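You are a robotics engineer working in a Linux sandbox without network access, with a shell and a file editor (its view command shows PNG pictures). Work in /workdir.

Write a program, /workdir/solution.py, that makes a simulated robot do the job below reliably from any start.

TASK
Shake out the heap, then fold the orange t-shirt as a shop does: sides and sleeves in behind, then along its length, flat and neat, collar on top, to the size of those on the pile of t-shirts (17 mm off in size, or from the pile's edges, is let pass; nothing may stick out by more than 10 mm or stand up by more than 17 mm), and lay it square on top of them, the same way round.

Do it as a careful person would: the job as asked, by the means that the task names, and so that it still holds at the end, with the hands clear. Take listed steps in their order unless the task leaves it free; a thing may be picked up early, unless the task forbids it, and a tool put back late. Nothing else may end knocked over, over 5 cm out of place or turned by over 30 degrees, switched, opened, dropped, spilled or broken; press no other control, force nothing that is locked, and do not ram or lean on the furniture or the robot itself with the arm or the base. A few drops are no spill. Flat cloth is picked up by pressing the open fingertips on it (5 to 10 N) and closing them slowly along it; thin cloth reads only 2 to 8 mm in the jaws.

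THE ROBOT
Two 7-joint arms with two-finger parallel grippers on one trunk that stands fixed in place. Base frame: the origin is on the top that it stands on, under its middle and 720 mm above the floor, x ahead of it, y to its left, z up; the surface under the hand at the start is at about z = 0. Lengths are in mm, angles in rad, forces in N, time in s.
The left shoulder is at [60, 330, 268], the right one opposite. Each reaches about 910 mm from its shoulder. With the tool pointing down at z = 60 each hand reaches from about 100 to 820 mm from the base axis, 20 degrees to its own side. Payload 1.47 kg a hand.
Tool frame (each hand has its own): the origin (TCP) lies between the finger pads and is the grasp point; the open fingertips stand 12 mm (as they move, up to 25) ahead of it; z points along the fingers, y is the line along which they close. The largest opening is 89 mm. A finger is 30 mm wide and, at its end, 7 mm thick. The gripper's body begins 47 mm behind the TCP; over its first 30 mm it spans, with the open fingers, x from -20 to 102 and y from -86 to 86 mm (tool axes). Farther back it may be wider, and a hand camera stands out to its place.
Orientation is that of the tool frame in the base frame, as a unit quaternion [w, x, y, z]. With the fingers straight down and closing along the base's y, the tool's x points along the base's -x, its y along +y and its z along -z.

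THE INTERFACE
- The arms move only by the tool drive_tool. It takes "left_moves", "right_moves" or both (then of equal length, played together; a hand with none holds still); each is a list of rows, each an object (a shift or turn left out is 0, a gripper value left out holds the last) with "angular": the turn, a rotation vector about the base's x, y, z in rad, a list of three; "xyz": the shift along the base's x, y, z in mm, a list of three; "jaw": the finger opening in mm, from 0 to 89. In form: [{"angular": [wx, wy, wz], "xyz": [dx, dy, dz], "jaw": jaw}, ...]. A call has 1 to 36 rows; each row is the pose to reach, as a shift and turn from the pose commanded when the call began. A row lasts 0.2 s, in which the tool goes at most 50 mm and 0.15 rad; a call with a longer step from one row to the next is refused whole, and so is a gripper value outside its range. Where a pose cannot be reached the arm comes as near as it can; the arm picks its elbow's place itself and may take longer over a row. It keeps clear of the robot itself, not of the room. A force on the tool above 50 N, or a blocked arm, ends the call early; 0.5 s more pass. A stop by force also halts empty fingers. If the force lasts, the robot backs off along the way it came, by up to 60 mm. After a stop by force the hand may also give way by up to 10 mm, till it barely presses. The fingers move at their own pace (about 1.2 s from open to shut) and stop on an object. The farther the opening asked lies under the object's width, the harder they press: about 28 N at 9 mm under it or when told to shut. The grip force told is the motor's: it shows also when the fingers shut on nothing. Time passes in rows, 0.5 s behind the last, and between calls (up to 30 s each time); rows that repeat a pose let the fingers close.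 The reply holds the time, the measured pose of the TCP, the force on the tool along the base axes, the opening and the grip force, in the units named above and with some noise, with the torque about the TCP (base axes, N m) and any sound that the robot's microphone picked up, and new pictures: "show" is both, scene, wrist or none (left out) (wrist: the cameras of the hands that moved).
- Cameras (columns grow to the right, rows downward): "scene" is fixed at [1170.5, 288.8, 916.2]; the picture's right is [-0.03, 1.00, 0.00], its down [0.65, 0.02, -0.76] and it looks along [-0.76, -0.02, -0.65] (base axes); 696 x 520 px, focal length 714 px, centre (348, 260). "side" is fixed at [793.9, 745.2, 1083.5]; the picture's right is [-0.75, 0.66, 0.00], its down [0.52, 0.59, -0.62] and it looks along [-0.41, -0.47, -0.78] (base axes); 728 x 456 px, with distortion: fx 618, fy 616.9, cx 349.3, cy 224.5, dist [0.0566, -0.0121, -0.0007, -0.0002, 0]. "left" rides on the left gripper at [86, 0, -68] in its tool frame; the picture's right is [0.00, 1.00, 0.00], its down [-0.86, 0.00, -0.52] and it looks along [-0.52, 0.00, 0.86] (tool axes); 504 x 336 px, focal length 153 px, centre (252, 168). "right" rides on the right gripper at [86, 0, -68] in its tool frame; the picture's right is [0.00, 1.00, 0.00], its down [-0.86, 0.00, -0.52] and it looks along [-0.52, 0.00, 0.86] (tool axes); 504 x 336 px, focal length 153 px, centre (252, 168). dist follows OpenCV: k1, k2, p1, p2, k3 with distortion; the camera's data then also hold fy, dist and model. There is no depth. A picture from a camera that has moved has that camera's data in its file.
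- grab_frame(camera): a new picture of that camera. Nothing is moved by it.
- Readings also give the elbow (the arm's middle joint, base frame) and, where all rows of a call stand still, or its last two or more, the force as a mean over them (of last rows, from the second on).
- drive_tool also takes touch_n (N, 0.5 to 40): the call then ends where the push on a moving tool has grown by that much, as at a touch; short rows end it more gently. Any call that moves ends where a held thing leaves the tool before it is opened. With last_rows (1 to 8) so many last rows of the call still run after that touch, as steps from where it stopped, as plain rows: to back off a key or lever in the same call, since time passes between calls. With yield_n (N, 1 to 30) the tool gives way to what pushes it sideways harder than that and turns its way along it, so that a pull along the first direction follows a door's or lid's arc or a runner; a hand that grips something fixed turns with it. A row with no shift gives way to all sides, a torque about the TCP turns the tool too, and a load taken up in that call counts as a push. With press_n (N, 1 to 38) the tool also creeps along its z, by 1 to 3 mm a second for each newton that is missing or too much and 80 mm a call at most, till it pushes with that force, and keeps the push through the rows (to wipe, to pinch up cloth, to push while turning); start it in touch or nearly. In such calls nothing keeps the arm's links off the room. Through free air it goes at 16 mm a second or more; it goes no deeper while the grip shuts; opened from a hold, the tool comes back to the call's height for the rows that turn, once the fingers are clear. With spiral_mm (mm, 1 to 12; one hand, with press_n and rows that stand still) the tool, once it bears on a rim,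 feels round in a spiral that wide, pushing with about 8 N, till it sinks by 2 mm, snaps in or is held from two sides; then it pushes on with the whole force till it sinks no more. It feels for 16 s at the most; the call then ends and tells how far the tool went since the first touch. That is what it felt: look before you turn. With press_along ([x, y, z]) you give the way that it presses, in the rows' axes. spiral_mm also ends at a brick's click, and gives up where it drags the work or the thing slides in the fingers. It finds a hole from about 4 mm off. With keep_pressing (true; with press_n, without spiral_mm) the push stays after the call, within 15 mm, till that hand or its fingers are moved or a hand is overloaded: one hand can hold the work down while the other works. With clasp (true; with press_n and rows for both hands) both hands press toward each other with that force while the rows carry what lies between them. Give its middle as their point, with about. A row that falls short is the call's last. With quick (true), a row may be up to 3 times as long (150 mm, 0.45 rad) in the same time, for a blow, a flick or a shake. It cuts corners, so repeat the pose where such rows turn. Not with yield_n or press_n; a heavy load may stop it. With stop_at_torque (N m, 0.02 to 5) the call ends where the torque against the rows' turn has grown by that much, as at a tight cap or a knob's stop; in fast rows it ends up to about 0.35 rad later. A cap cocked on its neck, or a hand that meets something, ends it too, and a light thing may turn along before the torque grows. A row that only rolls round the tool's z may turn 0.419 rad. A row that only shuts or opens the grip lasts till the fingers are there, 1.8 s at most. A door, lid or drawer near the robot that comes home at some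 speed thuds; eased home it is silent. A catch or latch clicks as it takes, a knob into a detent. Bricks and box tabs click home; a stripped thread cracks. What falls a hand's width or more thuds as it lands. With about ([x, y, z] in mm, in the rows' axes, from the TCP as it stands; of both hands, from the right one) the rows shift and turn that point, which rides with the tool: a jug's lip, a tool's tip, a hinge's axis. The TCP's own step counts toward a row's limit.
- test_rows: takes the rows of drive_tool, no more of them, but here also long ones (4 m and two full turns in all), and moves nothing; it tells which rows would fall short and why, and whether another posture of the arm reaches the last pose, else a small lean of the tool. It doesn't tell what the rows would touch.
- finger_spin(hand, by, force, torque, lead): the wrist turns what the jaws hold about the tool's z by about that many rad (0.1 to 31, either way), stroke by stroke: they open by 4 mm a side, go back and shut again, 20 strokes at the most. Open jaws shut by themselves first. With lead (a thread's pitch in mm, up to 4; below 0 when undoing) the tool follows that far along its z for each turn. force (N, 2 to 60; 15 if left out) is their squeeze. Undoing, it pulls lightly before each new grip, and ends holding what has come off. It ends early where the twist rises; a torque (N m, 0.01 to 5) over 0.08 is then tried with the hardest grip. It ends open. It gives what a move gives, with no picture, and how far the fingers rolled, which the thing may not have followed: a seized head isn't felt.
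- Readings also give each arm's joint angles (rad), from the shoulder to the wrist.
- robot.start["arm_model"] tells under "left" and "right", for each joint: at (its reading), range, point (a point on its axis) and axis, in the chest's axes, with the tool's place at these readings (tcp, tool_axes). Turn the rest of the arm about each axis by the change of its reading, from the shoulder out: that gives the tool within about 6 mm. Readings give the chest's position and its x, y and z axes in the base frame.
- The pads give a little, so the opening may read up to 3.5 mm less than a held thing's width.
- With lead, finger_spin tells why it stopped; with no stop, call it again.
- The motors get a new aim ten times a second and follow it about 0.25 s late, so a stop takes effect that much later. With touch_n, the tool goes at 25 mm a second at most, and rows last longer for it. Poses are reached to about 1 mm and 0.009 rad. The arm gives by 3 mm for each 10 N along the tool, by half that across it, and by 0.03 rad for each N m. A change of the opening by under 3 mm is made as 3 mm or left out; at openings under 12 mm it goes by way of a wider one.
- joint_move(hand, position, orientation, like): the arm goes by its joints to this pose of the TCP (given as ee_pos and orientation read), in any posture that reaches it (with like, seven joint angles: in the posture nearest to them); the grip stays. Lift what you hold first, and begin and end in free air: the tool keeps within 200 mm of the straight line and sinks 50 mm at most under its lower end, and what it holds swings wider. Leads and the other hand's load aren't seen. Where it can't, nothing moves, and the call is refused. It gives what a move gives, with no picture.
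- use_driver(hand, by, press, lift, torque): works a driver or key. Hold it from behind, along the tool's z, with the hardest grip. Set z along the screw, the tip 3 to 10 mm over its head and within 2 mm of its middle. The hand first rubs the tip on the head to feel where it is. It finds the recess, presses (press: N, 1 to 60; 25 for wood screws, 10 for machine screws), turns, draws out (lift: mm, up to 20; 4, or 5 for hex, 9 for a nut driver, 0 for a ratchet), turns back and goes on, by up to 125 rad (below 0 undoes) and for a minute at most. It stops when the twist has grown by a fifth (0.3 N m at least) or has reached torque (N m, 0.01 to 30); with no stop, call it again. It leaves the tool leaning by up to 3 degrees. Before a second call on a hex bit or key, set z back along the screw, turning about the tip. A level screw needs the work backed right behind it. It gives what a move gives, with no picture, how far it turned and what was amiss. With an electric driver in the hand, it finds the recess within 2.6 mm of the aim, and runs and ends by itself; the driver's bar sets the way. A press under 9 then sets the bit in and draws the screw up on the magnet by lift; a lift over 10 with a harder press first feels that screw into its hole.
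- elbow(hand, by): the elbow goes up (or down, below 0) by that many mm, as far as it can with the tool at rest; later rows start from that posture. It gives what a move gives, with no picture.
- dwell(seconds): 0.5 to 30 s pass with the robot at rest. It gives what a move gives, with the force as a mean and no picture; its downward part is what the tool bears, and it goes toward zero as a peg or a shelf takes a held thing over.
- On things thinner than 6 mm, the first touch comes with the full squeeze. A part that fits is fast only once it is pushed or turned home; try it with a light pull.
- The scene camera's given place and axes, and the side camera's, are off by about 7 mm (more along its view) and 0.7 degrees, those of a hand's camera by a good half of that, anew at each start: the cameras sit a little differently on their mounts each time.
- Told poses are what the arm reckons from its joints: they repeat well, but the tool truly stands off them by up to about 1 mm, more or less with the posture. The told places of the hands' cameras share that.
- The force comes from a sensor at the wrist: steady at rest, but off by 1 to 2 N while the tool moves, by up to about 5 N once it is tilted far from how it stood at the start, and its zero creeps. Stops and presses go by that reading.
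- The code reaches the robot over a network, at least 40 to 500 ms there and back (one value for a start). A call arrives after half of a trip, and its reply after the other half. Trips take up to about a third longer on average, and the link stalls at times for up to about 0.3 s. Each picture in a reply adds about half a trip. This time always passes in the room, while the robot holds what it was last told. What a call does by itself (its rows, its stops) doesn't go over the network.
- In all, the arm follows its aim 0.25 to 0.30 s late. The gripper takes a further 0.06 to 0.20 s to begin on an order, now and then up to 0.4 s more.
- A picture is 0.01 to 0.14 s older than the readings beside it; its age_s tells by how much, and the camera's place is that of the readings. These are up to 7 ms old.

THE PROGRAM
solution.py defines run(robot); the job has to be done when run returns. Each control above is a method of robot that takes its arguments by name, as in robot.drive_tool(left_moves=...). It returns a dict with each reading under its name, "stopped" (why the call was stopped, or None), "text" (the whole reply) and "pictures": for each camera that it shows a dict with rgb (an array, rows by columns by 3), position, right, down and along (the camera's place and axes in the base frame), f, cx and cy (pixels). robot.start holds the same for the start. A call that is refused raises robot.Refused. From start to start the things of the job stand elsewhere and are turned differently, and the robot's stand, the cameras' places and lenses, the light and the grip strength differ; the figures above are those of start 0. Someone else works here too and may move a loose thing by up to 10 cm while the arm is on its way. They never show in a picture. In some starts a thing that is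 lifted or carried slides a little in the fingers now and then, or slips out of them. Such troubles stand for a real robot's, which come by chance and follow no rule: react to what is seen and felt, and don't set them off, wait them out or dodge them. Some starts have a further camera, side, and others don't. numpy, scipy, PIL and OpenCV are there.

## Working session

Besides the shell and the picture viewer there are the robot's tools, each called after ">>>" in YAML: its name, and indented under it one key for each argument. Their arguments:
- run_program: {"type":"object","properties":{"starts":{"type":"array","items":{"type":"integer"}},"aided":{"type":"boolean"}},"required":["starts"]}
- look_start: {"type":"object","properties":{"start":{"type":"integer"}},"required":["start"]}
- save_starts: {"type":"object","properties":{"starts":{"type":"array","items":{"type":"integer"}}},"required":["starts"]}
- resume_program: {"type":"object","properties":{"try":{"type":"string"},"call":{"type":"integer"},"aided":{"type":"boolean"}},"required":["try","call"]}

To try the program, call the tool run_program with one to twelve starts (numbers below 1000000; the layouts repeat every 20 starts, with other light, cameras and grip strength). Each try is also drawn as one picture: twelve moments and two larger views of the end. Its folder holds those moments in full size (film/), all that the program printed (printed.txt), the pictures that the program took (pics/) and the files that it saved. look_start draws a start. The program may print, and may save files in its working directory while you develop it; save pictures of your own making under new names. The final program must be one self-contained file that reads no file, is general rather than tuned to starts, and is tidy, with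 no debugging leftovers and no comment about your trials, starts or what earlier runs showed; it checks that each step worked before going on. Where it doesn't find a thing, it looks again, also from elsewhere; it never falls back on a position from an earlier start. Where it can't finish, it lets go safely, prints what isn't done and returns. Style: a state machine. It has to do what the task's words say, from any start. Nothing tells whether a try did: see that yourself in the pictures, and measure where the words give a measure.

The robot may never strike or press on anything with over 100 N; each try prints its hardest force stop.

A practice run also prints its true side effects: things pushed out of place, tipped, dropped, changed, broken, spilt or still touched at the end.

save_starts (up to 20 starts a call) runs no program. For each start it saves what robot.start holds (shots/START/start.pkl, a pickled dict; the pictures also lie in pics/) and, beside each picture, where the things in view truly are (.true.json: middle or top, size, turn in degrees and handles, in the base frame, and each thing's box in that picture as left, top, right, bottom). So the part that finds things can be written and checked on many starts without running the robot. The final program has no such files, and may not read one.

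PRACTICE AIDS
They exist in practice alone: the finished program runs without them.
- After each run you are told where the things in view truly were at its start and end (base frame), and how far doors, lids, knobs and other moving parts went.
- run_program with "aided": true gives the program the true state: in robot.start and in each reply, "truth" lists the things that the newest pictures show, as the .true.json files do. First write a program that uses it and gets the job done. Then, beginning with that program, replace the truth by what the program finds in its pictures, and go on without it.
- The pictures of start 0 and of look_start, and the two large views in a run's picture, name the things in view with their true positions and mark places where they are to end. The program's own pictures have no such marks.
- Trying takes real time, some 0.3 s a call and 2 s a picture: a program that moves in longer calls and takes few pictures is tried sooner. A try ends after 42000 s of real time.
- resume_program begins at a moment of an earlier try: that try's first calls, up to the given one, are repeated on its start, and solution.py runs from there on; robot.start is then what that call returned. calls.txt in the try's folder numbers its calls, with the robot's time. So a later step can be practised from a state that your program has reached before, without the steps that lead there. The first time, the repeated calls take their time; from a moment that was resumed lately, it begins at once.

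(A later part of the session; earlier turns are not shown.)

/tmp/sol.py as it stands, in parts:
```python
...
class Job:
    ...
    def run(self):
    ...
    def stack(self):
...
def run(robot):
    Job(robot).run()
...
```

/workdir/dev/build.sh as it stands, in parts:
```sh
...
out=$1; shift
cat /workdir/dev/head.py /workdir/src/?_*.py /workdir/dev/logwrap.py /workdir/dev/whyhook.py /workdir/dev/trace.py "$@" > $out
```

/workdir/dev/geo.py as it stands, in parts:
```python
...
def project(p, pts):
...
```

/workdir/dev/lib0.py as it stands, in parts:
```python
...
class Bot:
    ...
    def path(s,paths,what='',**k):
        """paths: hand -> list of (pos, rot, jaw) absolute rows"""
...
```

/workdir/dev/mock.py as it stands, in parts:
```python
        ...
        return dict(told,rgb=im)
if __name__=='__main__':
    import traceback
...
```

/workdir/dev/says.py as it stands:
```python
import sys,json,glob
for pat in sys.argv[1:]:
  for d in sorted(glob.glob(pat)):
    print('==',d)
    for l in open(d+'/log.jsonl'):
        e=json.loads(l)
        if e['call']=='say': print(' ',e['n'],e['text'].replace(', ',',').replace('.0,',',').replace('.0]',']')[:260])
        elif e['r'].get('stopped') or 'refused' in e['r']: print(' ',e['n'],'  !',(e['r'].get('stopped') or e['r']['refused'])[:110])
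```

>>> run_program:
  starts: [1,8,9,10,11,12,6,4,5,13,2,0]
  aided: true

```text
start 1: the program ran to its end; ended at 268 s after 115 calls; force stops 0; side effects: none; picture: runs/007_start1/film.png
truly, at the start (base frame, mm): orange t-shirt middle [534.0, 1.0, 32.0], its own corners (two of the hem, then the upper outer ends) [[481.0, -58.0, 1.0], [526.0, -1.0, 1.0], [638.0, -34.0, 1.0], [440.0, 16.0, 1.0]], the middle of its top edge [609.0, 44.0, 5.0], 21% lying open; folded yellow t-shirt middle [268.0, -135.0, 31.0], turned -57.0 degrees; folded grey t-shirt middle [282.0, -138.0, 10.0], turned -59.0 degrees; apple middle [387.0, 538.0, 79.0], turned 13.0 degrees
truly, at the end (base frame, mm): orange t-shirt middle [380.0, 5.0, 11.0], its own corners (two of the hem, then the upper outer ends) [[582.0, -94.0, 10.0], [533.0, -132.0, 33.0], [273.0, 19.0, 25.0], [286.0, 66.0, 18.0]], the middle of its top edge [205.0, 92.0, 2.0], 39% lying open
fold_sides: the fingers did not catch the cloth

start 8: the program ran to its end; ended at 256 s after 98 calls; force stops 0; side effects: none; picture: runs/007_start8/film.png
truly, at the start (base frame, mm): orange t-shirt middle [519.0, 0.0, 32.0], its own corners (two of the hem, then the upper outer ends) [[472.0, -64.0, 1.0], [512.0, -3.0, 1.0], [627.0, -25.0, 1.0], [425.0, 7.0, 1.0]], the middle of its top edge [590.0, 50.0, 5.0], 21% lying open; folded yellow t-shirt middle [276.0, -172.0, 31.0], turned -12.0 degrees; folded grey t-shirt middle [287.0, -167.0, 10.0], turned -15.0 degrees; apple middle [387.0, 538.0, 79.0], turned 13.0 degrees
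truly, at the end (base frame, mm): orange t-shirt middle [383.0, 32.0, 9.0], its own corners (two of the hem, then the upper outer ends) [[606.0, 36.0, 19.0], [553.0, -113.0, 22.0], [280.0, 42.0, 13.0], [330.0, 94.0, 22.0]], the middle of its top edge [218.0, 141.0, 2.0], 48% lying open

start 9: the program ran to its end; ended at 295 s after 136 calls; force stops 0; side effects: none; picture: runs/007_start9/film.png
truly, at the start (base frame, mm): orange t-shirt middle [485.0, 63.0, 32.0], its own corners (two of the hem, then the upper outer ends) [[427.0, 9.0, 1.0], [477.0, 62.0, 1.0], [587.0, 20.0, 1.0], [393.0, 86.0, 1.0]], the middle of its top edge [563.0, 101.0, 5.0], 21% lying open; folded yellow t-shirt middle [270.0, -174.0, 31.0], turned -50.0 degrees; folded grey t-shirt middle [286.0, -177.0, 10.0], turned -53.0 degrees; apple middle [387.0, 538.0, 79.0], turned 13.0 degrees; apple middle [454.0, 611.0, 78.0], turned -82.0 degrees; apple middle [319.0, 606.0, 76.0], turned 154.0 degrees
truly, at the end (base frame, mm): orange t-shirt middle [263.0, -185.0, 60.0], its own corners (two of the hem, then the upper outer ends) [[279.0, -84.0, 45.0], [338.0, -184.0, 61.0], [295.0, -213.0, 68.0], [266.0, -143.0, 56.0]], the middle of its top edge [338.0, -117.0, 43.0], 26% lying open

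start 10: the program ran to its end; ended at 260 s after 97 calls; force stops 0; side effects: none; picture: runs/007_start10/film.png
truly, at the start (base frame, mm): orange t-shirt middle [516.0, 28.0, 32.0], its own corners (two of the hem, then the upper outer ends) [[466.0, -34.0, 1.0], [508.0, 26.0, 1.0], [622.0, -1.0, 1.0], [421.0, 39.0, 1.0]], the middle of its top edge [588.0, 75.0, 5.0], 21% lying open; folded yellow t-shirt middle [287.0, -195.0, 31.0], turned -47.0 degrees; folded grey t-shirt middle [302.0, -196.0, 10.0], turned -50.0 degrees; apple middle [387.0, 538.0, 79.0], turned 13.0 degrees; apple middle [319.0, 606.0, 76.0], turned 154.0 degrees; apple middle [454.0, 611.0, 78.0], turned -82.0 degrees
truly, at the end (base frame, mm): orange t-shirt middle [408.0, 30.0, 9.0], its own corners (two of the hem, then the upper outer ends) [[634.0, 78.0, 5.0], [588.0, -96.0, 28.0], [343.0, 50.0, 16.0], [350.0, 80.0, 17.0]], the middle of its top edge [227.0, 109.0, 2.0], 53% lying open
fold_sides: the fingers did not catch the cloth

start 11: the program ran to its end; ended at 321 s after 131 calls; force stops 0; side effects: none; picture: runs/007_start11/film.png
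truly, at the start (base frame, mm): orange t-shirt middle [450.0, 73.0, 32.0], its own corners (two of the hem, then the upper outer ends) [[392.0, 19.0, 1.0], [443.0, 71.0, 1.0], [551.0, 27.0, 1.0], [359.0, 98.0, 1.0]], the middle of its top edge [530.0, 108.0, 5.0], 21% lying open; folded yellow t-shirt middle [269.0, -192.0, 31.0], turned -74.0 degrees; folded grey t-shirt middle [277.0, -194.0, 10.0], turned -76.0 degrees
truly, at the end (base frame, mm): orange t-shirt middle [289.0, 76.0, 17.0], its own corners (two of the hem, then the upper outer ends) [[230.0, 141.0, 40.0], [191.0, 106.0, 19.0], [241.0, 42.0, 16.0], [305.0, 84.0, 18.0]], the middle of its top edge [191.0, 144.0, 2.0], 24% lying open
fold_sides: the fingers did not catch the cloth

start 12: the program ran to its end; ended at 272 s after 97 calls; force stops 0; side effects: none; picture: runs/007_start12/film.png
truly, at the start (base frame, mm): orange t-shirt middle [526.0, -9.0, 32.0], its own corners (two of the hem, then the upper outer ends) [[477.0, -72.0, 1.0], [519.0, -12.0, 1.0], [633.0, -38.0, 1.0], [432.0, 1.0, 1.0]], the middle of its top edge [599.0, 38.0, 5.0], 20% lying open; folded yellow t-shirt middle [278.0, -159.0, 31.0], turned -68.0 degrees; folded grey t-shirt middle [285.0, -160.0, 10.0], turned -71.0 degrees; apple middle [387.0, 538.0, 79.0], turned 13.0 degrees
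truly, at the end (base frame, mm): orange t-shirt middle [384.0, 31.0, 9.0], its own corners (two of the hem, then the upper outer ends) [[550.0, 1.0, 9.0], [561.0, -89.0, 23.0], [296.0, 31.0, 13.0], [325.0, 92.0, 22.0]], the middle of its top edge [200.0, 101.0, 2.0], 48% lying open

start 6: the program ran to its end; ended at 243 s after 96 calls; force stops 0; side effects: none; picture: runs/007_start6/film.png
truly, at the start (base frame, mm): orange t-shirt middle [412.0, 58.0, 32.0], its own corners (two of the hem, then the upper outer ends) [[366.0, -7.0, 1.0], [405.0, 55.0, 1.0], [520.0, 35.0, 1.0], [317.0, 62.0, 1.0]], the middle of its top edge [482.0, 109.0, 5.0], 21% lying open; folded yellow t-shirt middle [244.0, -190.0, 31.0], turned -53.0 degrees; folded grey t-shirt middle [261.0, -194.0, 10.0], turned -55.0 degrees; apple middle [316.0, 538.0, 79.0], turned 13.0 degrees; apple middle [383.0, 611.0, 78.0], turned -82.0 degrees
truly, at the end (base frame, mm): orange t-shirt middle [314.0, 51.0, 7.0], its own corners (two of the hem, then the upper outer ends) [[550.0, 100.0, 2.0], [481.0, -99.0, 24.0], [230.0, 70.0, 7.0], [259.0, 136.0, 25.0]], the middle of its top edge [132.0, 123.0, 2.0], 61% lying open
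fold_sides: the fingers did not catch the cloth

start 4: the program ran to its end; ended at 168 s after 59 calls; force stops 0; side effects: none; picture: runs/007_start4/film.png
truly, at the start (base frame, mm): orange t-shirt middle [443.0, 93.0, 32.0], its own corners (two of the hem, then the upper outer ends) [[381.0, 44.0, 1.0], [436.0, 92.0, 1.0], [541.0, 41.0, 1.0], [354.0, 125.0, 1.0]], the middle of its top edge [525.0, 123.0, 5.0], 21% lying open; folded yellow t-shirt middle [220.0, -87.0, 31.0], turned -24.0 degrees; folded grey t-shirt middle [231.0, -79.0, 10.0], turned -26.0 degrees; apple middle [316.0, 609.0, 79.0], turned 13.0 degrees; apple middle [383.0, 681.0, 78.0], turned -82.0 degrees
truly, at the end (base frame, mm): orange t-shirt middle [349.0, 104.0, 10.0], its own corners (two of the hem, then the upper outer ends) [[594.0, 103.0, 2.0], [423.0, -148.0, 2.0], [178.0, 42.0, 10.0], [375.0, 284.0, 5.0]], the middle of its top edge [185.0, 206.0, 2.0], 85% lying open
fold_sides: the hands have no room to take the shirt there
fold_sides: the hands have no room to take the shirt there
fold_sides: the hands have no room to take the shirt there
fold_sides: the hands have no room to take the shirt there
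fold_sides: the hands have no room to take the shirt there
fold_sides: the hands have no room to take the shirt there

start 5: the program ran to its end; ended at 233 s after 91 calls; force stops 0; side effects: none; picture: runs/007_start5/film.png
truly, at the start (base frame, mm): orange t-shirt middle [548.0, -10.0, 32.0], its own corners (two of the hem, then the upper outer ends) [[510.0, -79.0, 1.0], [542.0, -13.0, 1.0], [658.0, -20.0, 1.0], [454.0, -15.0, 1.0]], the middle of its top edge [612.0, 49.0, 5.0], 20% lying open; folded yellow t-shirt middle [368.0, -212.0, 31.0], turned -37.0 degrees; folded grey t-shirt middle [378.0, -204.0, 10.0], turned -39.0 degrees; apple middle [458.0, 468.0, 79.0], turned 13.0 degrees
truly, at the end (base frame, mm): orange t-shirt middle [161.0, 28.0, 8.0], its own corners (two of the hem, then the upper outer ends) [[347.0, 58.0, 9.0], [240.0, -226.0, 2.0], [318.0, 29.0, 5.0], [38.0, 198.0, 8.0]], the middle of its top edge [101.0, 165.0, 2.0], 54% lying open; folded yellow t-shirt middle [368.0, -212.0, 31.0], turned -37.0 degrees
spread: the hands have no room to take the shirt there
spread: the hands have no room to take the shirt there
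spread: the hands have no room to take the shirt there
spread: the hands have no room to take the shirt there
spread: the hands have no room to take the shirt there
spread: the hands have no room to take the shirt there

start 13: the program ran to its end; ended at 246 s after 88 calls; force stops 0; side effects: none; picture: runs/007_start13/film.png
truly, at the start (base frame, mm): orange t-shirt middle [532.0, -255.0, 32.0], its own corners (two of the hem, then the upper outer ends) [[454.0, -270.0, 1.0], [525.0, -253.0, 1.0], [593.0, -347.0, 1.0], [468.0, -186.0, 1.0]], the middle of its top edge [618.0, -268.0, 5.0], 20% lying open; folded yellow t-shirt middle [268.0, -253.0, 31.0], turned -87.0 degrees; folded grey t-shirt middle [281.0, -259.0, 10.0], turned -89.0 degrees
truly, at the end (base frame, mm): orange t-shirt middle [443.0, 104.0, 7.0], its own corners (two of the hem, then the upper outer ends) [[341.0, 281.0, 29.0], [530.0, 328.0, 2.0], [605.0, 30.0, 9.0], [441.0, 14.0, 7.0]], the middle of its top edge [438.0, -93.0, 2.0], 68% lying open; date stamp middle [800.0, 420.0, 339.0], turned 0.0 degrees; folded yellow t-shirt middle [268.0, -253.0, 31.0], turned -87.0 degrees
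fold_sides: the arms have no clear way
fold_sides: the arms have no clear way
fold_sides: the arms have no clear way
fold_sides: the arms have no clear way
fold_sides: the arms have no clear way
fold_sides: the arms have no clear way

start 2: the program ran to its end; ended at 240 s after 109 calls; force stops 0; side effects: none; picture: runs/007_start2/film.png
truly, at the start (base frame, mm): orange t-shirt middle [658.0, 272.0, 32.0], its own corners (two of the hem, then the upper outer ends) [[683.0, 196.0, 1.0], [656.0, 264.0, 1.0], [741.0, 345.0, 1.0], [598.0, 199.0, 1.0]], the middle of its top edge [658.0, 359.0, 5.0], 21% lying open; apple middle [193.0, 554.0, 79.0], turned 58.0 degrees; folded yellow t-shirt middle [664.0, 16.0, 31.0], turned 2.0 degrees; folded grey t-shirt middle [670.0, 26.0, 10.0], turned -1.0 degrees; apple middle [189.0, 653.0, 78.0], turned -37.0 degrees; apple middle [97.0, 554.0, 76.0], turned -161.0 degrees; apple middle [192.0, 751.0, 76.0], turned -171.0 degrees; apple middle [97.0, 652.0, 78.0], turned 14.0 degrees
truly, at the end (base frame, mm): orange t-shirt middle [384.0, -168.0, 7.0], its own corners (two of the hem, then the upper outer ends) [[224.0, 35.0, 5.0], [438.0, 23.0, 17.0], [392.0, -255.0, 25.0], [257.0, -266.0, 1.0]], the middle of its top edge [446.0, -358.0, 2.0], 72% lying open; folded yellow t-shirt middle [664.0, 16.0, 31.0], turned 2.0 degrees; folded grey t-shirt middle [670.0, 26.0, 10.0], turned -1.0 degrees
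fold_sides: the fingers did not catch the cloth
fold_sides: the shirt slipped from the fingers
fold_sides: the shirt has been moved
fold_sides: the shirt has been moved
fold_sides: the shirt has been moved
fold_sides: the shirt has been moved

start 0: the program ran to its end; ended at 251 s after 98 calls; force stops 0; side effects: none; picture: runs/007_start0/film.png
truly, at the start (base frame, mm): orange t-shirt middle [413.0, 303.0, 32.0], its own corners (two of the hem, then the upper outer ends) [[420.0, 224.0, 1.0], [410.0, 296.0, 1.0], [511.0, 355.0, 1.0], [338.0, 246.0, 1.0]], the middle of its top edge [434.0, 387.0, 5.0], 20% lying open; folded yellow t-shirt middle [435.0, -16.0, 31.0], turned -2.0 degrees; folded grey t-shirt middle [445.0, -5.0, 10.0], turned -5.0 degrees
truly, at the end (base frame, mm): orange t-shirt middle [370.0, 199.0, 12.0], its own corners (two of the hem, then the upper outer ends) [[123.0, 308.0, 2.0], [194.0, -3.0, 2.0], [515.0, 88.0, 60.0], [418.0, 374.0, 5.0]], the middle of its top edge [565.0, 224.0, 2.0], 87% lying open
spread: a hand was stopped (stopped in row 8 (left hand): the arm was blocked; the commanded pose is now the measured one)
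```

```bash
cd /workdir; python3 dev/says.py runs/007_start{1,8,9,11,6} | grep -v "square_up.*21[5-9]" | cut -c1-170
```

```text
== runs/007_start1
  0 STATE survey t 0.0 real 0
  20 square_up {'origin': [267.7,-135],'angle': 34,'size': [214.4,178],'top': 0.0}
  20 STATE inspect t 37.0 real 125
  23 LOOK area 30877 print 0
  23 STATE shake_out t 40.5 real 141
  23 PLAN 42 14 ('left','right') [3.1,3.1] from [[442,12],[636,-28]] to [[203,45],[464,-245]]
  33   ! stopped in row 12 (left hand): the force on the tool changed by as much as was asked; the commanded pose now l
  37 STATE inspect t 82.0 real 1881
  42 LOOK area 91962 print 0
  42 fit_body {'origin': [477.8,92.1],'angle': -128.5,'width': 345.1,'reach': 284.5,'waviness': 24.8}
  42 STATE spread t 87.7 real 1909
  42 PLAN 42 14 ('left','right') [0,3.1] from [[366,162],[562,-42]] to [[642,29],[475,-200]]
  52   ! stopped in row 7 (left hand): the force on the tool changed by as much as was asked; the commanded pose now li
  56 STATE inspect t 147.7 real 2782
  61 LOOK area 134930 print 0
  61 fit_body {'origin': [567.4,-98.6],'angle': 140.6,'width': 311.4,'reach': 423.9,'waviness': 1.8}
  61 STATE fold_sides t 154.5 real 2809
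  61 PLAN 3 1 ('right','left') [3.1,3.1] from [[451,-187],[204,-32]] to [[512,-113],[311,98]]
  61   WHY l pile 3@2/14 p[194,-44,24] q[1.2,0.2,-0,2.5,0,0.4,0.5]
  71 STATE fold_sides t 176.8 real 3320
  76 LOOK area 104726 print 0
  76 fit_body {'origin': [576,-97.5],'angle': 143.7,'width': 311.4,'reach': 427.5,'waviness': 1.0}
  76 PLAN 18 10 ('right',) [0] from [[429,257]] to [[306,89]]
  90 LOOK area 80950 print 0
  90 PLAN 54 15 ('left',) [0] from [[627,29]] to [[582,-32]]
  98 SETBACK fold_sides the fingers did not catch the cloth
  99 STATE fold_sides t 232.5 real 3992
  104 LOOK area 80834 print 0
  104 fit_body {'origin': [557.4,-124.8],'angle': 151.8,'width': 311.4,'reach': 421.1,'waviness': 1.1}
  104 PLAN 27 14 ('right','left') [0,0] from [[590,7],[312,168]] to [[555,-58],[267,84]]
  113 STATE fold_sides t 262.4 real 4536
  113 out of time
== runs/007_start8
  0 STATE survey t 0.0 real 0
  20 STATE inspect t 36.8 real 134
  23 LOOK area 30852 print 0
  23 STATE shake_out t 40.3 real 148
  23 PLAN 31 14 ('left','right') [3.1,3.1] from [[426,4],[621,-18]] to [[170,49],[460,-212]]
  33   ! stopped in row 12 (left hand): the force on the tool changed by as much as was asked; the commanded pose now l
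  37 STATE inspect t 81.2 real 1950
  42 LOOK area 86170 print 0
  42 fit_body {'origin': [448.6,110.1],'angle': -131.2,'width': 350.6,'reach': 258.9,'waviness': 20.8}
  42 STATE spread t 88.3 real 1981
  42 PLAN 41 14 ('left','right') [0,3.1] from [[321,178],[538,-7]] to [[627,45],[460,-185]]
  52   ! stopped in row 6 (right hand): the force on the tool changed by as much as was asked; the commanded pose now l
  56 STATE inspect t 154.5 real 3596
  61 LOOK area 135016 print 0
  61 fit_body {'origin': [558.9,-88.3],'angle': 140.7,'width': 319.1,'reach': 417.3,'waviness': 2.4}
  61 STATE fold_sides t 161.9 real 3626
  61 PLAN 7 -1 ('right','left') [3.1,2.7] from [[445,-174],[209,-21]] to [[501,-106],[304,95]]
  70 STATE fold_sides t 187.0 real 4090
  75 LOOK area 100004 print 0
  75 fit_body {'origin': [560.9,-96.9],'angle': 141,'width': 319.1,'reach': 426.9,'waviness': 1.5}
  75 PLAN 47 14 ('right',) [3.1] from [[460,226]] to [[343,81]]
  88 LOOK area 73910 print 0
  88 PLAN 54 15 ('left',) [0] from [[622,33]] to [[566,-37]]
  97 STATE fold_sides t 253.3 real 4962
  97 out of time
== runs/007_start9
  0 STATE survey t 0.0 real 0
  20 square_up {'origin': [270.3,-173.6],'angle': 40.3,'size': [213,178.3],'top': 0.0}
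  20 square_up {'origin': [270.1,-173.8],'angle': 40.3,'size': [212.4,178.3],'top': 0.0}
  20 STATE inspect t 35.0 real 129
  23 LOOK area 30730 print 0
  23 STATE shake_out t 37.9 real 143
  23 PLAN 55 14 ('left','right') [3.1,3.1] from [[395,82],[584,27]] to [[203,45],[464,-245]]
  33   ! stopped in row 12 (left hand): the force on the tool changed by as much as was asked; the commanded pose now l
  37 STATE inspect t 76.4 real 1851
  42 LOOK area 79783 print 0
  42 fit_body {'origin': [486.2,68.8],'angle': -137.7,'width': 358.3,'reach': 235.3,'waviness': 20.8}
  42 STATE spread t 81.6 real 1876
  42 PLAN 42 14 ('left','right') [0,3.1] from [[373,152],[557,-63]] to [[641,29],[476,-199]]
  52   ! stopped in row 6 (right hand): the force on the tool changed by as much as was asked; the commanded pose now l
  56 STATE inspect t 133.4 real 2752
  61 LOOK area 133407 print 0
  61 fit_body {'origin': [568.4,-95.2],'angle': 139.9,'width': 305.2,'reach': 426.3,'waviness': 2.5}
  61 STATE fold_sides t 139.6 real 2779
  61 PLAN 3 1 ('right','left') [3.1,3.1] from [[453,-180],[229,-43]] to [[511,-111],[338,86]]
  61   WHY l pile 3@2/14 p[219,-56,24] q[1.2,0.2,-0,2.4,-0,0.5,0.5]
  71 STATE fold_sides t 162.1 real 3291
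  76 LOOK area 102773 print 0
  76 fit_body {'origin': [582.9,-88.9],'angle': 145.1,'width': 305.2,'reach': 432.5,'waviness': 1.0}
  76 PLAN 26 14 ('right',) [3.1] from [[439,239]] to [[334,88]]
  90 LOOK area 86288 print 0
  90 PLAN 54 15 ('left',) [0] from [[629,37]] to [[589,-21]]
  98 STATE fold_sides t 216.6 real 3996
  103 LOOK area 83340 print 0
  103 STATE fold_length t 223.2 real 4021
  103 fit_body {'origin': [586.3,-89.2],'angle': 147.7,'width': 202,'reach': 433.9,'waviness': 2.0}
  103 PLAN 18 9 ('right','left') [3.1,3.1] from [[521,-140],[603,-9]] to [[215,53],[298,184]]
  113 STATE stack t 250.4 real 4475
  118 square_up {'origin': [268.8,-174],'angle': 40.7,'size': [214.9,178.8],'top': 0.0}
  118 square_up {'origin': [269.2,-173.6],'angle': 40.6,'size': [213.9,179.2],'top': 0.0}
  122 LOOK area 44426 print 0
  122 square_up {'origin': [311.7,87.2],'angle': 147.2,'size': [225.4,207.5],'top': 0.0}
  122 PLAN 39 15 ('right',) [3.1] from [[381,42]] to [[206,-227]]
  131 STATE check t 286.3 real 4993
  135 LOOK area 41278 print 0
== runs/007_start11
  0 STATE survey t 0.0 real 0
  20 square_up {'origin': [267.5,-192],'angle': 17.1,'size': [214,177.9],'top': 0.0}
  20 square_up {'origin': [267.2,-192.2],'angle': 17.3,'size': [213.4,177.8],'top': 0.0}
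  20 STATE inspect t 37.5 real 142
  23 LOOK area 30632 print 0
  23 STATE shake_out t 41.2 real 156
  23 PLAN 31 14 ('left','right') [3.1,3.1] from [[360,93],[548,33]] to [[170,49],[460,-212]]
  33   ! stopped in row 12 (left hand): the force on the tool changed by as much as was asked; the commanded pose now l
  37 STATE inspect t 81.2 real 1841
  42 LOOK area 81855 print 734
  42 fit_body {'origin': [448.3,98.5],'angle': -133.4,'width': 359,'reach': 243.9,'waviness': 21.8}
  42 STATE spread t 88.5 real 1874
  42 PLAN 39 14 ('left','right') [0,3.1] from [[329,172],[528,-24]] to [[626,43],[461,-183]]
  52   ! stopped in row 6 (left hand): the force on the tool changed by as much as was asked; the commanded pose now li
  56 STATE inspect t 150.8 real 2731
  61 LOOK area 137464 print 0
  61 fit_body {'origin': [555.8,-78.6],'angle': 142.7,'width': 312,'reach': 425.9,'waviness': 6.6}
  61 STATE fold_sides t 159.1 real 2761
  61 PLAN 3 1 ('right','left') [3.1,3.1] from [[443,-171],[204,-33]] to [[500,-96],[304,98]]
  61   WHY r pile 3@2/14 p[433,-183,24] q[0.4,0.2,0,2.5,-0,0.4,1]
  71 STATE fold_sides t 183.2 real 3224
  76 LOOK area 108484 print 0
  76 fit_body {'origin': [564.7,-75.2],'angle': 144.4,'width': 312,'reach': 430.9,'waviness': 1.0}
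  76 PLAN 50 14 ('right',) [0] from [[439,247]] to [[330,94]]
  90 LOOK area 84690 print 0
  90 PLAN 54 15 ('left',) [0] from [[614,51]] to [[571,-9]]
  98 SETBACK fold_sides the fingers did not catch the cloth
  99 STATE fold_sides t 242.1 real 3883
  104 LOOK area 84899 print 0
  104 fit_body {'origin': [546.1,-110.9],'angle': 150.5,'width': 312,'reach': 434.9,'waviness': 1.2}
  104 PLAN 41 14 ('right','left') [0,0] from [[582,22],[299,193]] to [[544,-46],[258,104]]
  114 STATE fold_sides t 275.8 real 4362
  119 LOOK area 63718 print 0
  119 STATE fold_length t 283.9 real 4397
  119 fit_body {'origin': [560.3,-94],'angle': 148.6,'width': 154.6,'reach': 432.5,'waviness': 1.7}
  119 PLAN 8 -1 ('right','left') [3.5,3.1] from [[506,-127],[567,-36]] to [[199,60],[256,153]]
  129 STATE stack t 314.7 real 4836
  129 out of time
== runs/007_start6
  0 STATE survey t 0.0 real 0
  20 STATE inspect t 38.1 real 126
  23 LOOK area 31486 print 0
  23 STATE shake_out t 41.8 real 142
  23 PLAN 3 -7 ('left','right') [-0.7,3.1] from [[315,57],[513,40]] to [[2,229],[123,-142]]
  33   ! stopped in row 14 (right hand): the force on the tool changed by as much as was asked; the commanded pose now 
  37 STATE inspect t 90.7 real 2281
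  42 LOOK area 89428 print 148
  42 fit_body {'origin': [277.9,119.7],'angle': -169.4,'width': 326,'reach': 278.3,'waviness': 17.1}
  42 STATE spread t 97.4 real 2463
  42 PLAN 3 -4 ('left','right') [0.4,3.1] from [[217,254],[276,-22]] to [[565,84],[424,-160]]
  42   WHY r pile 3@2/33 p[291,-19,24] q[0.9,0.2,0,2.6,0,0.4,-0.8]
  51   ! stopped in row 6 (right hand): the force on the tool changed by as much as was asked; the commanded pose now l
  55 STATE inspect t 155.4 real 3922
  60 LOOK area 135585 print 0
  60 fit_body {'origin': [508.7,-54.4],'angle': 148.1,'width': 306.8,'reach': 430.5,'waviness': 5.3}
  60 STATE fold_sides t 163.2 real 3952
  60 PLAN 3 1 ('right','left') [3.1,3.1] from [[409,-150],[126,-45]] to [[450,-84],[232,125]]
  60   WHY r pile 3@2/14 p[401,-163,24] q[0.5,0.1,-0,2.6,0,0.4,1]
  69 STATE fold_sides t 188.1 real 4370
  74 LOOK area 111460 print 0
  74 fit_body {'origin': [518,-54.6],'angle': 150.1,'width': 306.8,'reach': 438.5,'waviness': 4.0}
  74 PLAN 55 14 ('right',) [3.1] from [[341,248]] to [[262,110]]
  87 LOOK area 90902 print 0
  87 PLAN 54 15 ('left',) [0] from [[481,117]] to [[445,55]]
  94 SETBACK fold_sides the fingers did not catch the cloth
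  95 STATE fold_sides t 241.3 real 4826
  95 out of time
```

View /workdir/runs/007_start9/film.png

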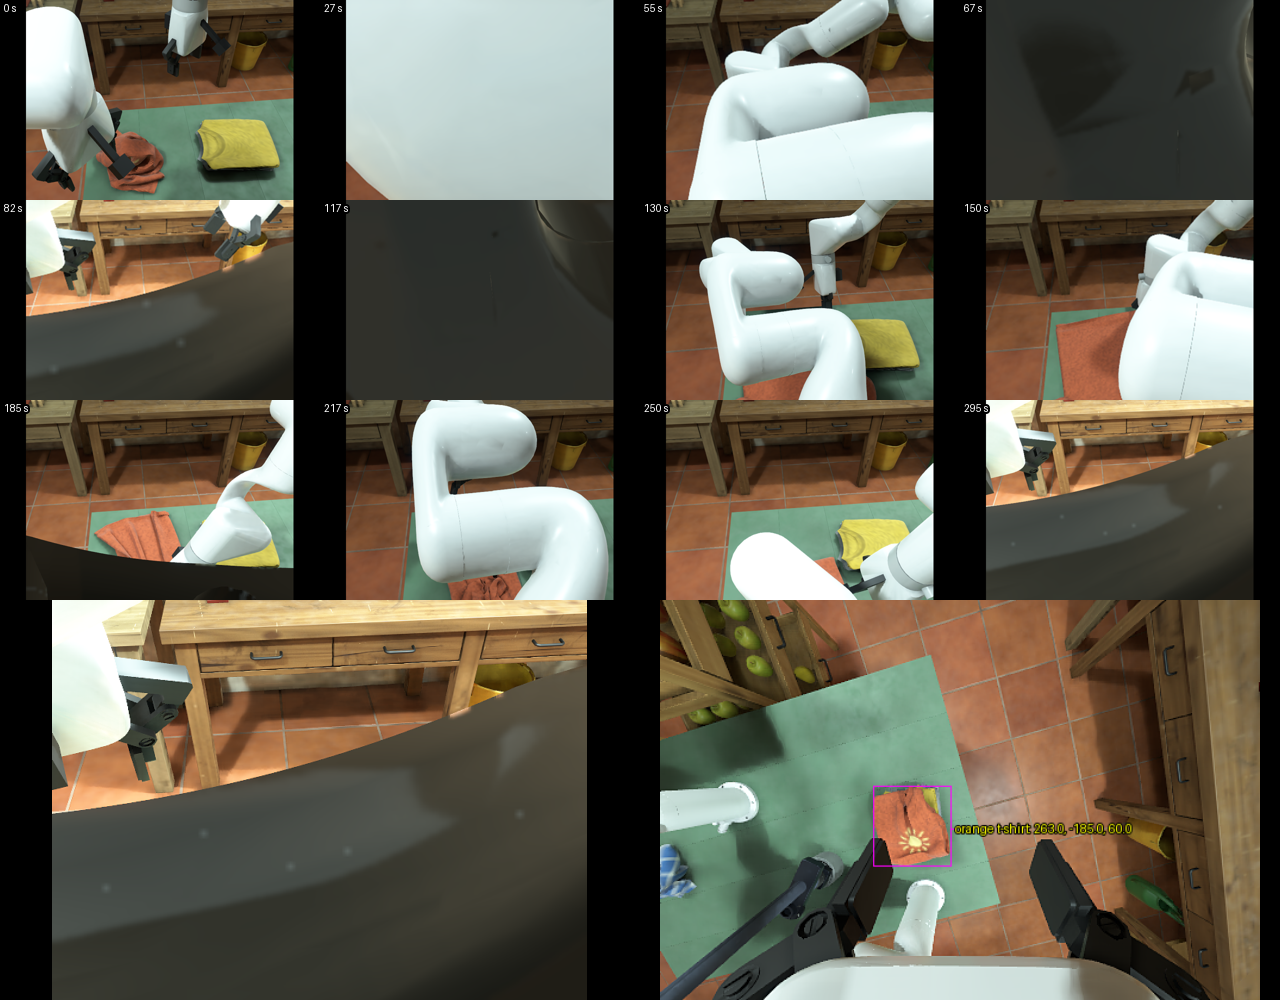

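```bash
cd /workdir; cat dev/geo.py; ls runs/007_start9/pics | tr '\n' ' '; cat > dev/strip.py <<'EOF'
"""strip.py out.png size res first run... : overhead view at each LOOK"""
import sys,glob,json,os; sys.path.insert(0,'/workdir/dev')
import numpy as np,cv2
from geo import project
def picfiles(d):
    """call number -> picture files"""
    files=sorted(glob.glob(d+'/pics/*.png')); groups={}
    for f in files: groups.setdefault(os.path.basename(f)[:3],[]).append(f)
    E=[json.loads(l) for l in open(d+'/log.jsonl')]; calls=[e for e in E if e['call']!='say' and e['r'].get('pics')]
    return E,{e['n']:g for e,g in zip(calls,groups.values())}
def load(f):
    p=json.load(open(f[:-4]+'.json')); p['rgb']=cv2.imread(f); return p
def top(p,c,size,res,z=3,ang=0):
    t=(np.arange(int(size/res))+.5)*res-size/2; A,B=np.meshgrid(-t,-t,indexing='ij'); ca,sa=np.cos(ang),np.sin(ang)
    uv,zz=project(p,np.stack([c[0]+A*ca-B*sa,c[1]+A*sa+B*ca,np.full(A.shape,z)],-1)); uv=(uv-.5).astype('f')
    return cv2.remap(p['rgb'],uv,None,cv2.INTER_CUBIC)
def looks(d):
    E,F=picfiles(d); out=[]; state=''
    for e in E:
        if e['call']=='say' and e['text'].startswith('STATE'): state=e['text'].split()[1]
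        if e['call']=='say' and e['text'].startswith('LOOK'):
            z=np.load(f"{d}/patch{e['n']:03d}.npz"); out.append((e['n'],state,F[e['n']-1][0],z['outline'],float(z['z'])))
    return out
if __name__=='__main__':
    out,size,res,sel=sys.argv[1],float(sys.argv[2]),float(sys.argv[3]),eval('np.s_['+sys.argv[4]+']'); rows=[]
    for d in sys.argv[5:]:
        row=[]
        for n,state,f,o,z in looks(d)[sel]:
            c=(o.min(0)+o.max(0))/2; im=top(load(f),c,size,res,z)
            if os.environ.get('OUT'): cv2.polylines(im,[np.round(((c-o)[:,::-1]+size/2)/res).astype('i4')],True,(255,255,0),1)
            cv2.putText(im,f"{d.split('start')[-1]}:{n} {state}",(2,12),0,.45,(255,255,255),1); row.append(im)
        if row: rows.append(row)
    if os.environ.get('COLS'):
        k=int(os.environ['COLS']); a=sum(rows,[]); rows=[a[i:i+k] for i in range(0,len(a),k)]
    w=max(map(len,rows)); cv2.imwrite(out,np.vstack([np.hstack(r+[r[0]*0]*(w-len(r))) for r in rows]))
EOF
python3 dev/strip.py /tmp/a.png 560 2 1:7 runs/007_start{1,8,9,11}; python3 dev/strip.py /tmp/b.png 560 2 1:7 runs/007_start{10,12,6,4}
```

```text
import numpy as np, cv2, json, pickle
def project(p, pts):
    pts=np.asarray(pts,float)
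    d=pts-np.asarray(p['position'])
    z=d@np.asarray(p['along']); x=d@np.asarray(p['right'])/z; y=d@np.asarray(p['down'])/z
    if 'dist' in p and p['dist'] is not None:
        k1,k2,p1,p2,k3=p['dist']; r2=x*x+y*y
        rad=1+k1*r2+k2*r2**2+k3*r2**3
        x,y=x*rad+2*p1*x*y+p2*(r2+2*x*x), y*rad+p1*(r2+2*y*y)+2*p2*x*y
        z=np.where(r2>1.5,-1,z)
    return np.stack([p['cx']+p['f']*x,p['cy']+p.get('fy',p['f'])*y],-1),z
def ortho(p,z=0,x0=-200,x1=1000,y0=-700,y1=700,res=2.0):
    # picture: up = +x, left = +y
    xs=np.arange(x1,x0,-res); ys=np.arange(y1,y0,-res)
    X,Y=np.meshgrid(xs,ys,indexing='ij')
    uv,d=project(p,np.stack([X,Y,np.full_like(X,z)],-1))
    uv[d<=0]=-10
    return cv2.remap(p['rgb'],uv[...,0].astype(np.float32)-.5,uv[...,1].astype(np.float32)-.5,cv2.INTER_LINEAR)
def load(path):
    p=json.load(open(path[:-4]+'.json')); p['rgb']=cv2.imread(path)[:,:,::-1].copy()
    for k in('position','right','down','along'): p[k]=np.array(p[k])
    return p
000_left.json 000_left.png 000_right.json 000_right.png 000_scene.json 000_scene.png 000_side.json 000_side.png 006_left.json 006_left.png 007_right.json 007_right.png 011_left.json 011_left.png 012_right.json 012_right.png 016_left.json 016_left.png 017_right.json 017_right.png 020_left.json 020_left.png 021_right.json 021_right.png 024_right.json 024_right.png 025_left.json 025_left.png 027_right.json 027_right.png 028_left.json 028_left.png 032_left.json 032_left.png 033_right.json 033_right.png 040_scene.json 040_scene.png 041_scene.json 041_scene.png 042_scene.json 042_scene.png 043_scene.json 043_scene.png 044_scene.json 044_scene.png 045_scene.json 045_scene.png 050_right.json 050_right.png 051_left.json 051_left.png 055_left.json 055_left.png 056_right.json 056_right.png 062_scene.json 062_scene.png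 063_scene.json 063_scene.png 064_scene.json 064_scene.png 065_scene.json 065_scene.png 066_scene.json 066_scene.png 067_scene.json 067_scene.png 071_right.json 071_right.png 072_left.json 072_left.png 076_right.json 076_right.png 077_left.json 077_left.png 083_scene.json 083_scene.png 084_scene.json 084_scene.png 088_right.json 088_right.png 089_left.json 089_left.png 093_right.json 093_right.png 098_scene.json 098_scene.png 099_scene.json 099_scene.png 103_right.json 103_right.png 104_left.json 104_left.png 108_left.json 108_left.png 112_scene.json 112_scene.png 113_scene.json 113_scene.png 117_right.json 117_right.png 118_left.json 118_left.png 122_right.json 122_right.png 123_left.json 123_left.png 128_scene.json 128_scene.png 129_scene.json 129_scene.png 133_right.json 133_right.png 134_left.json 134_left.png 137_left.json 137_left.png 138_right.json 138_right.png 142_right.json 142_right.png 147_scene.json 147_scene.png 148_scene.json 148_scene.png 151_right.json 151_right.png 152_left.json 152_left.png 
```

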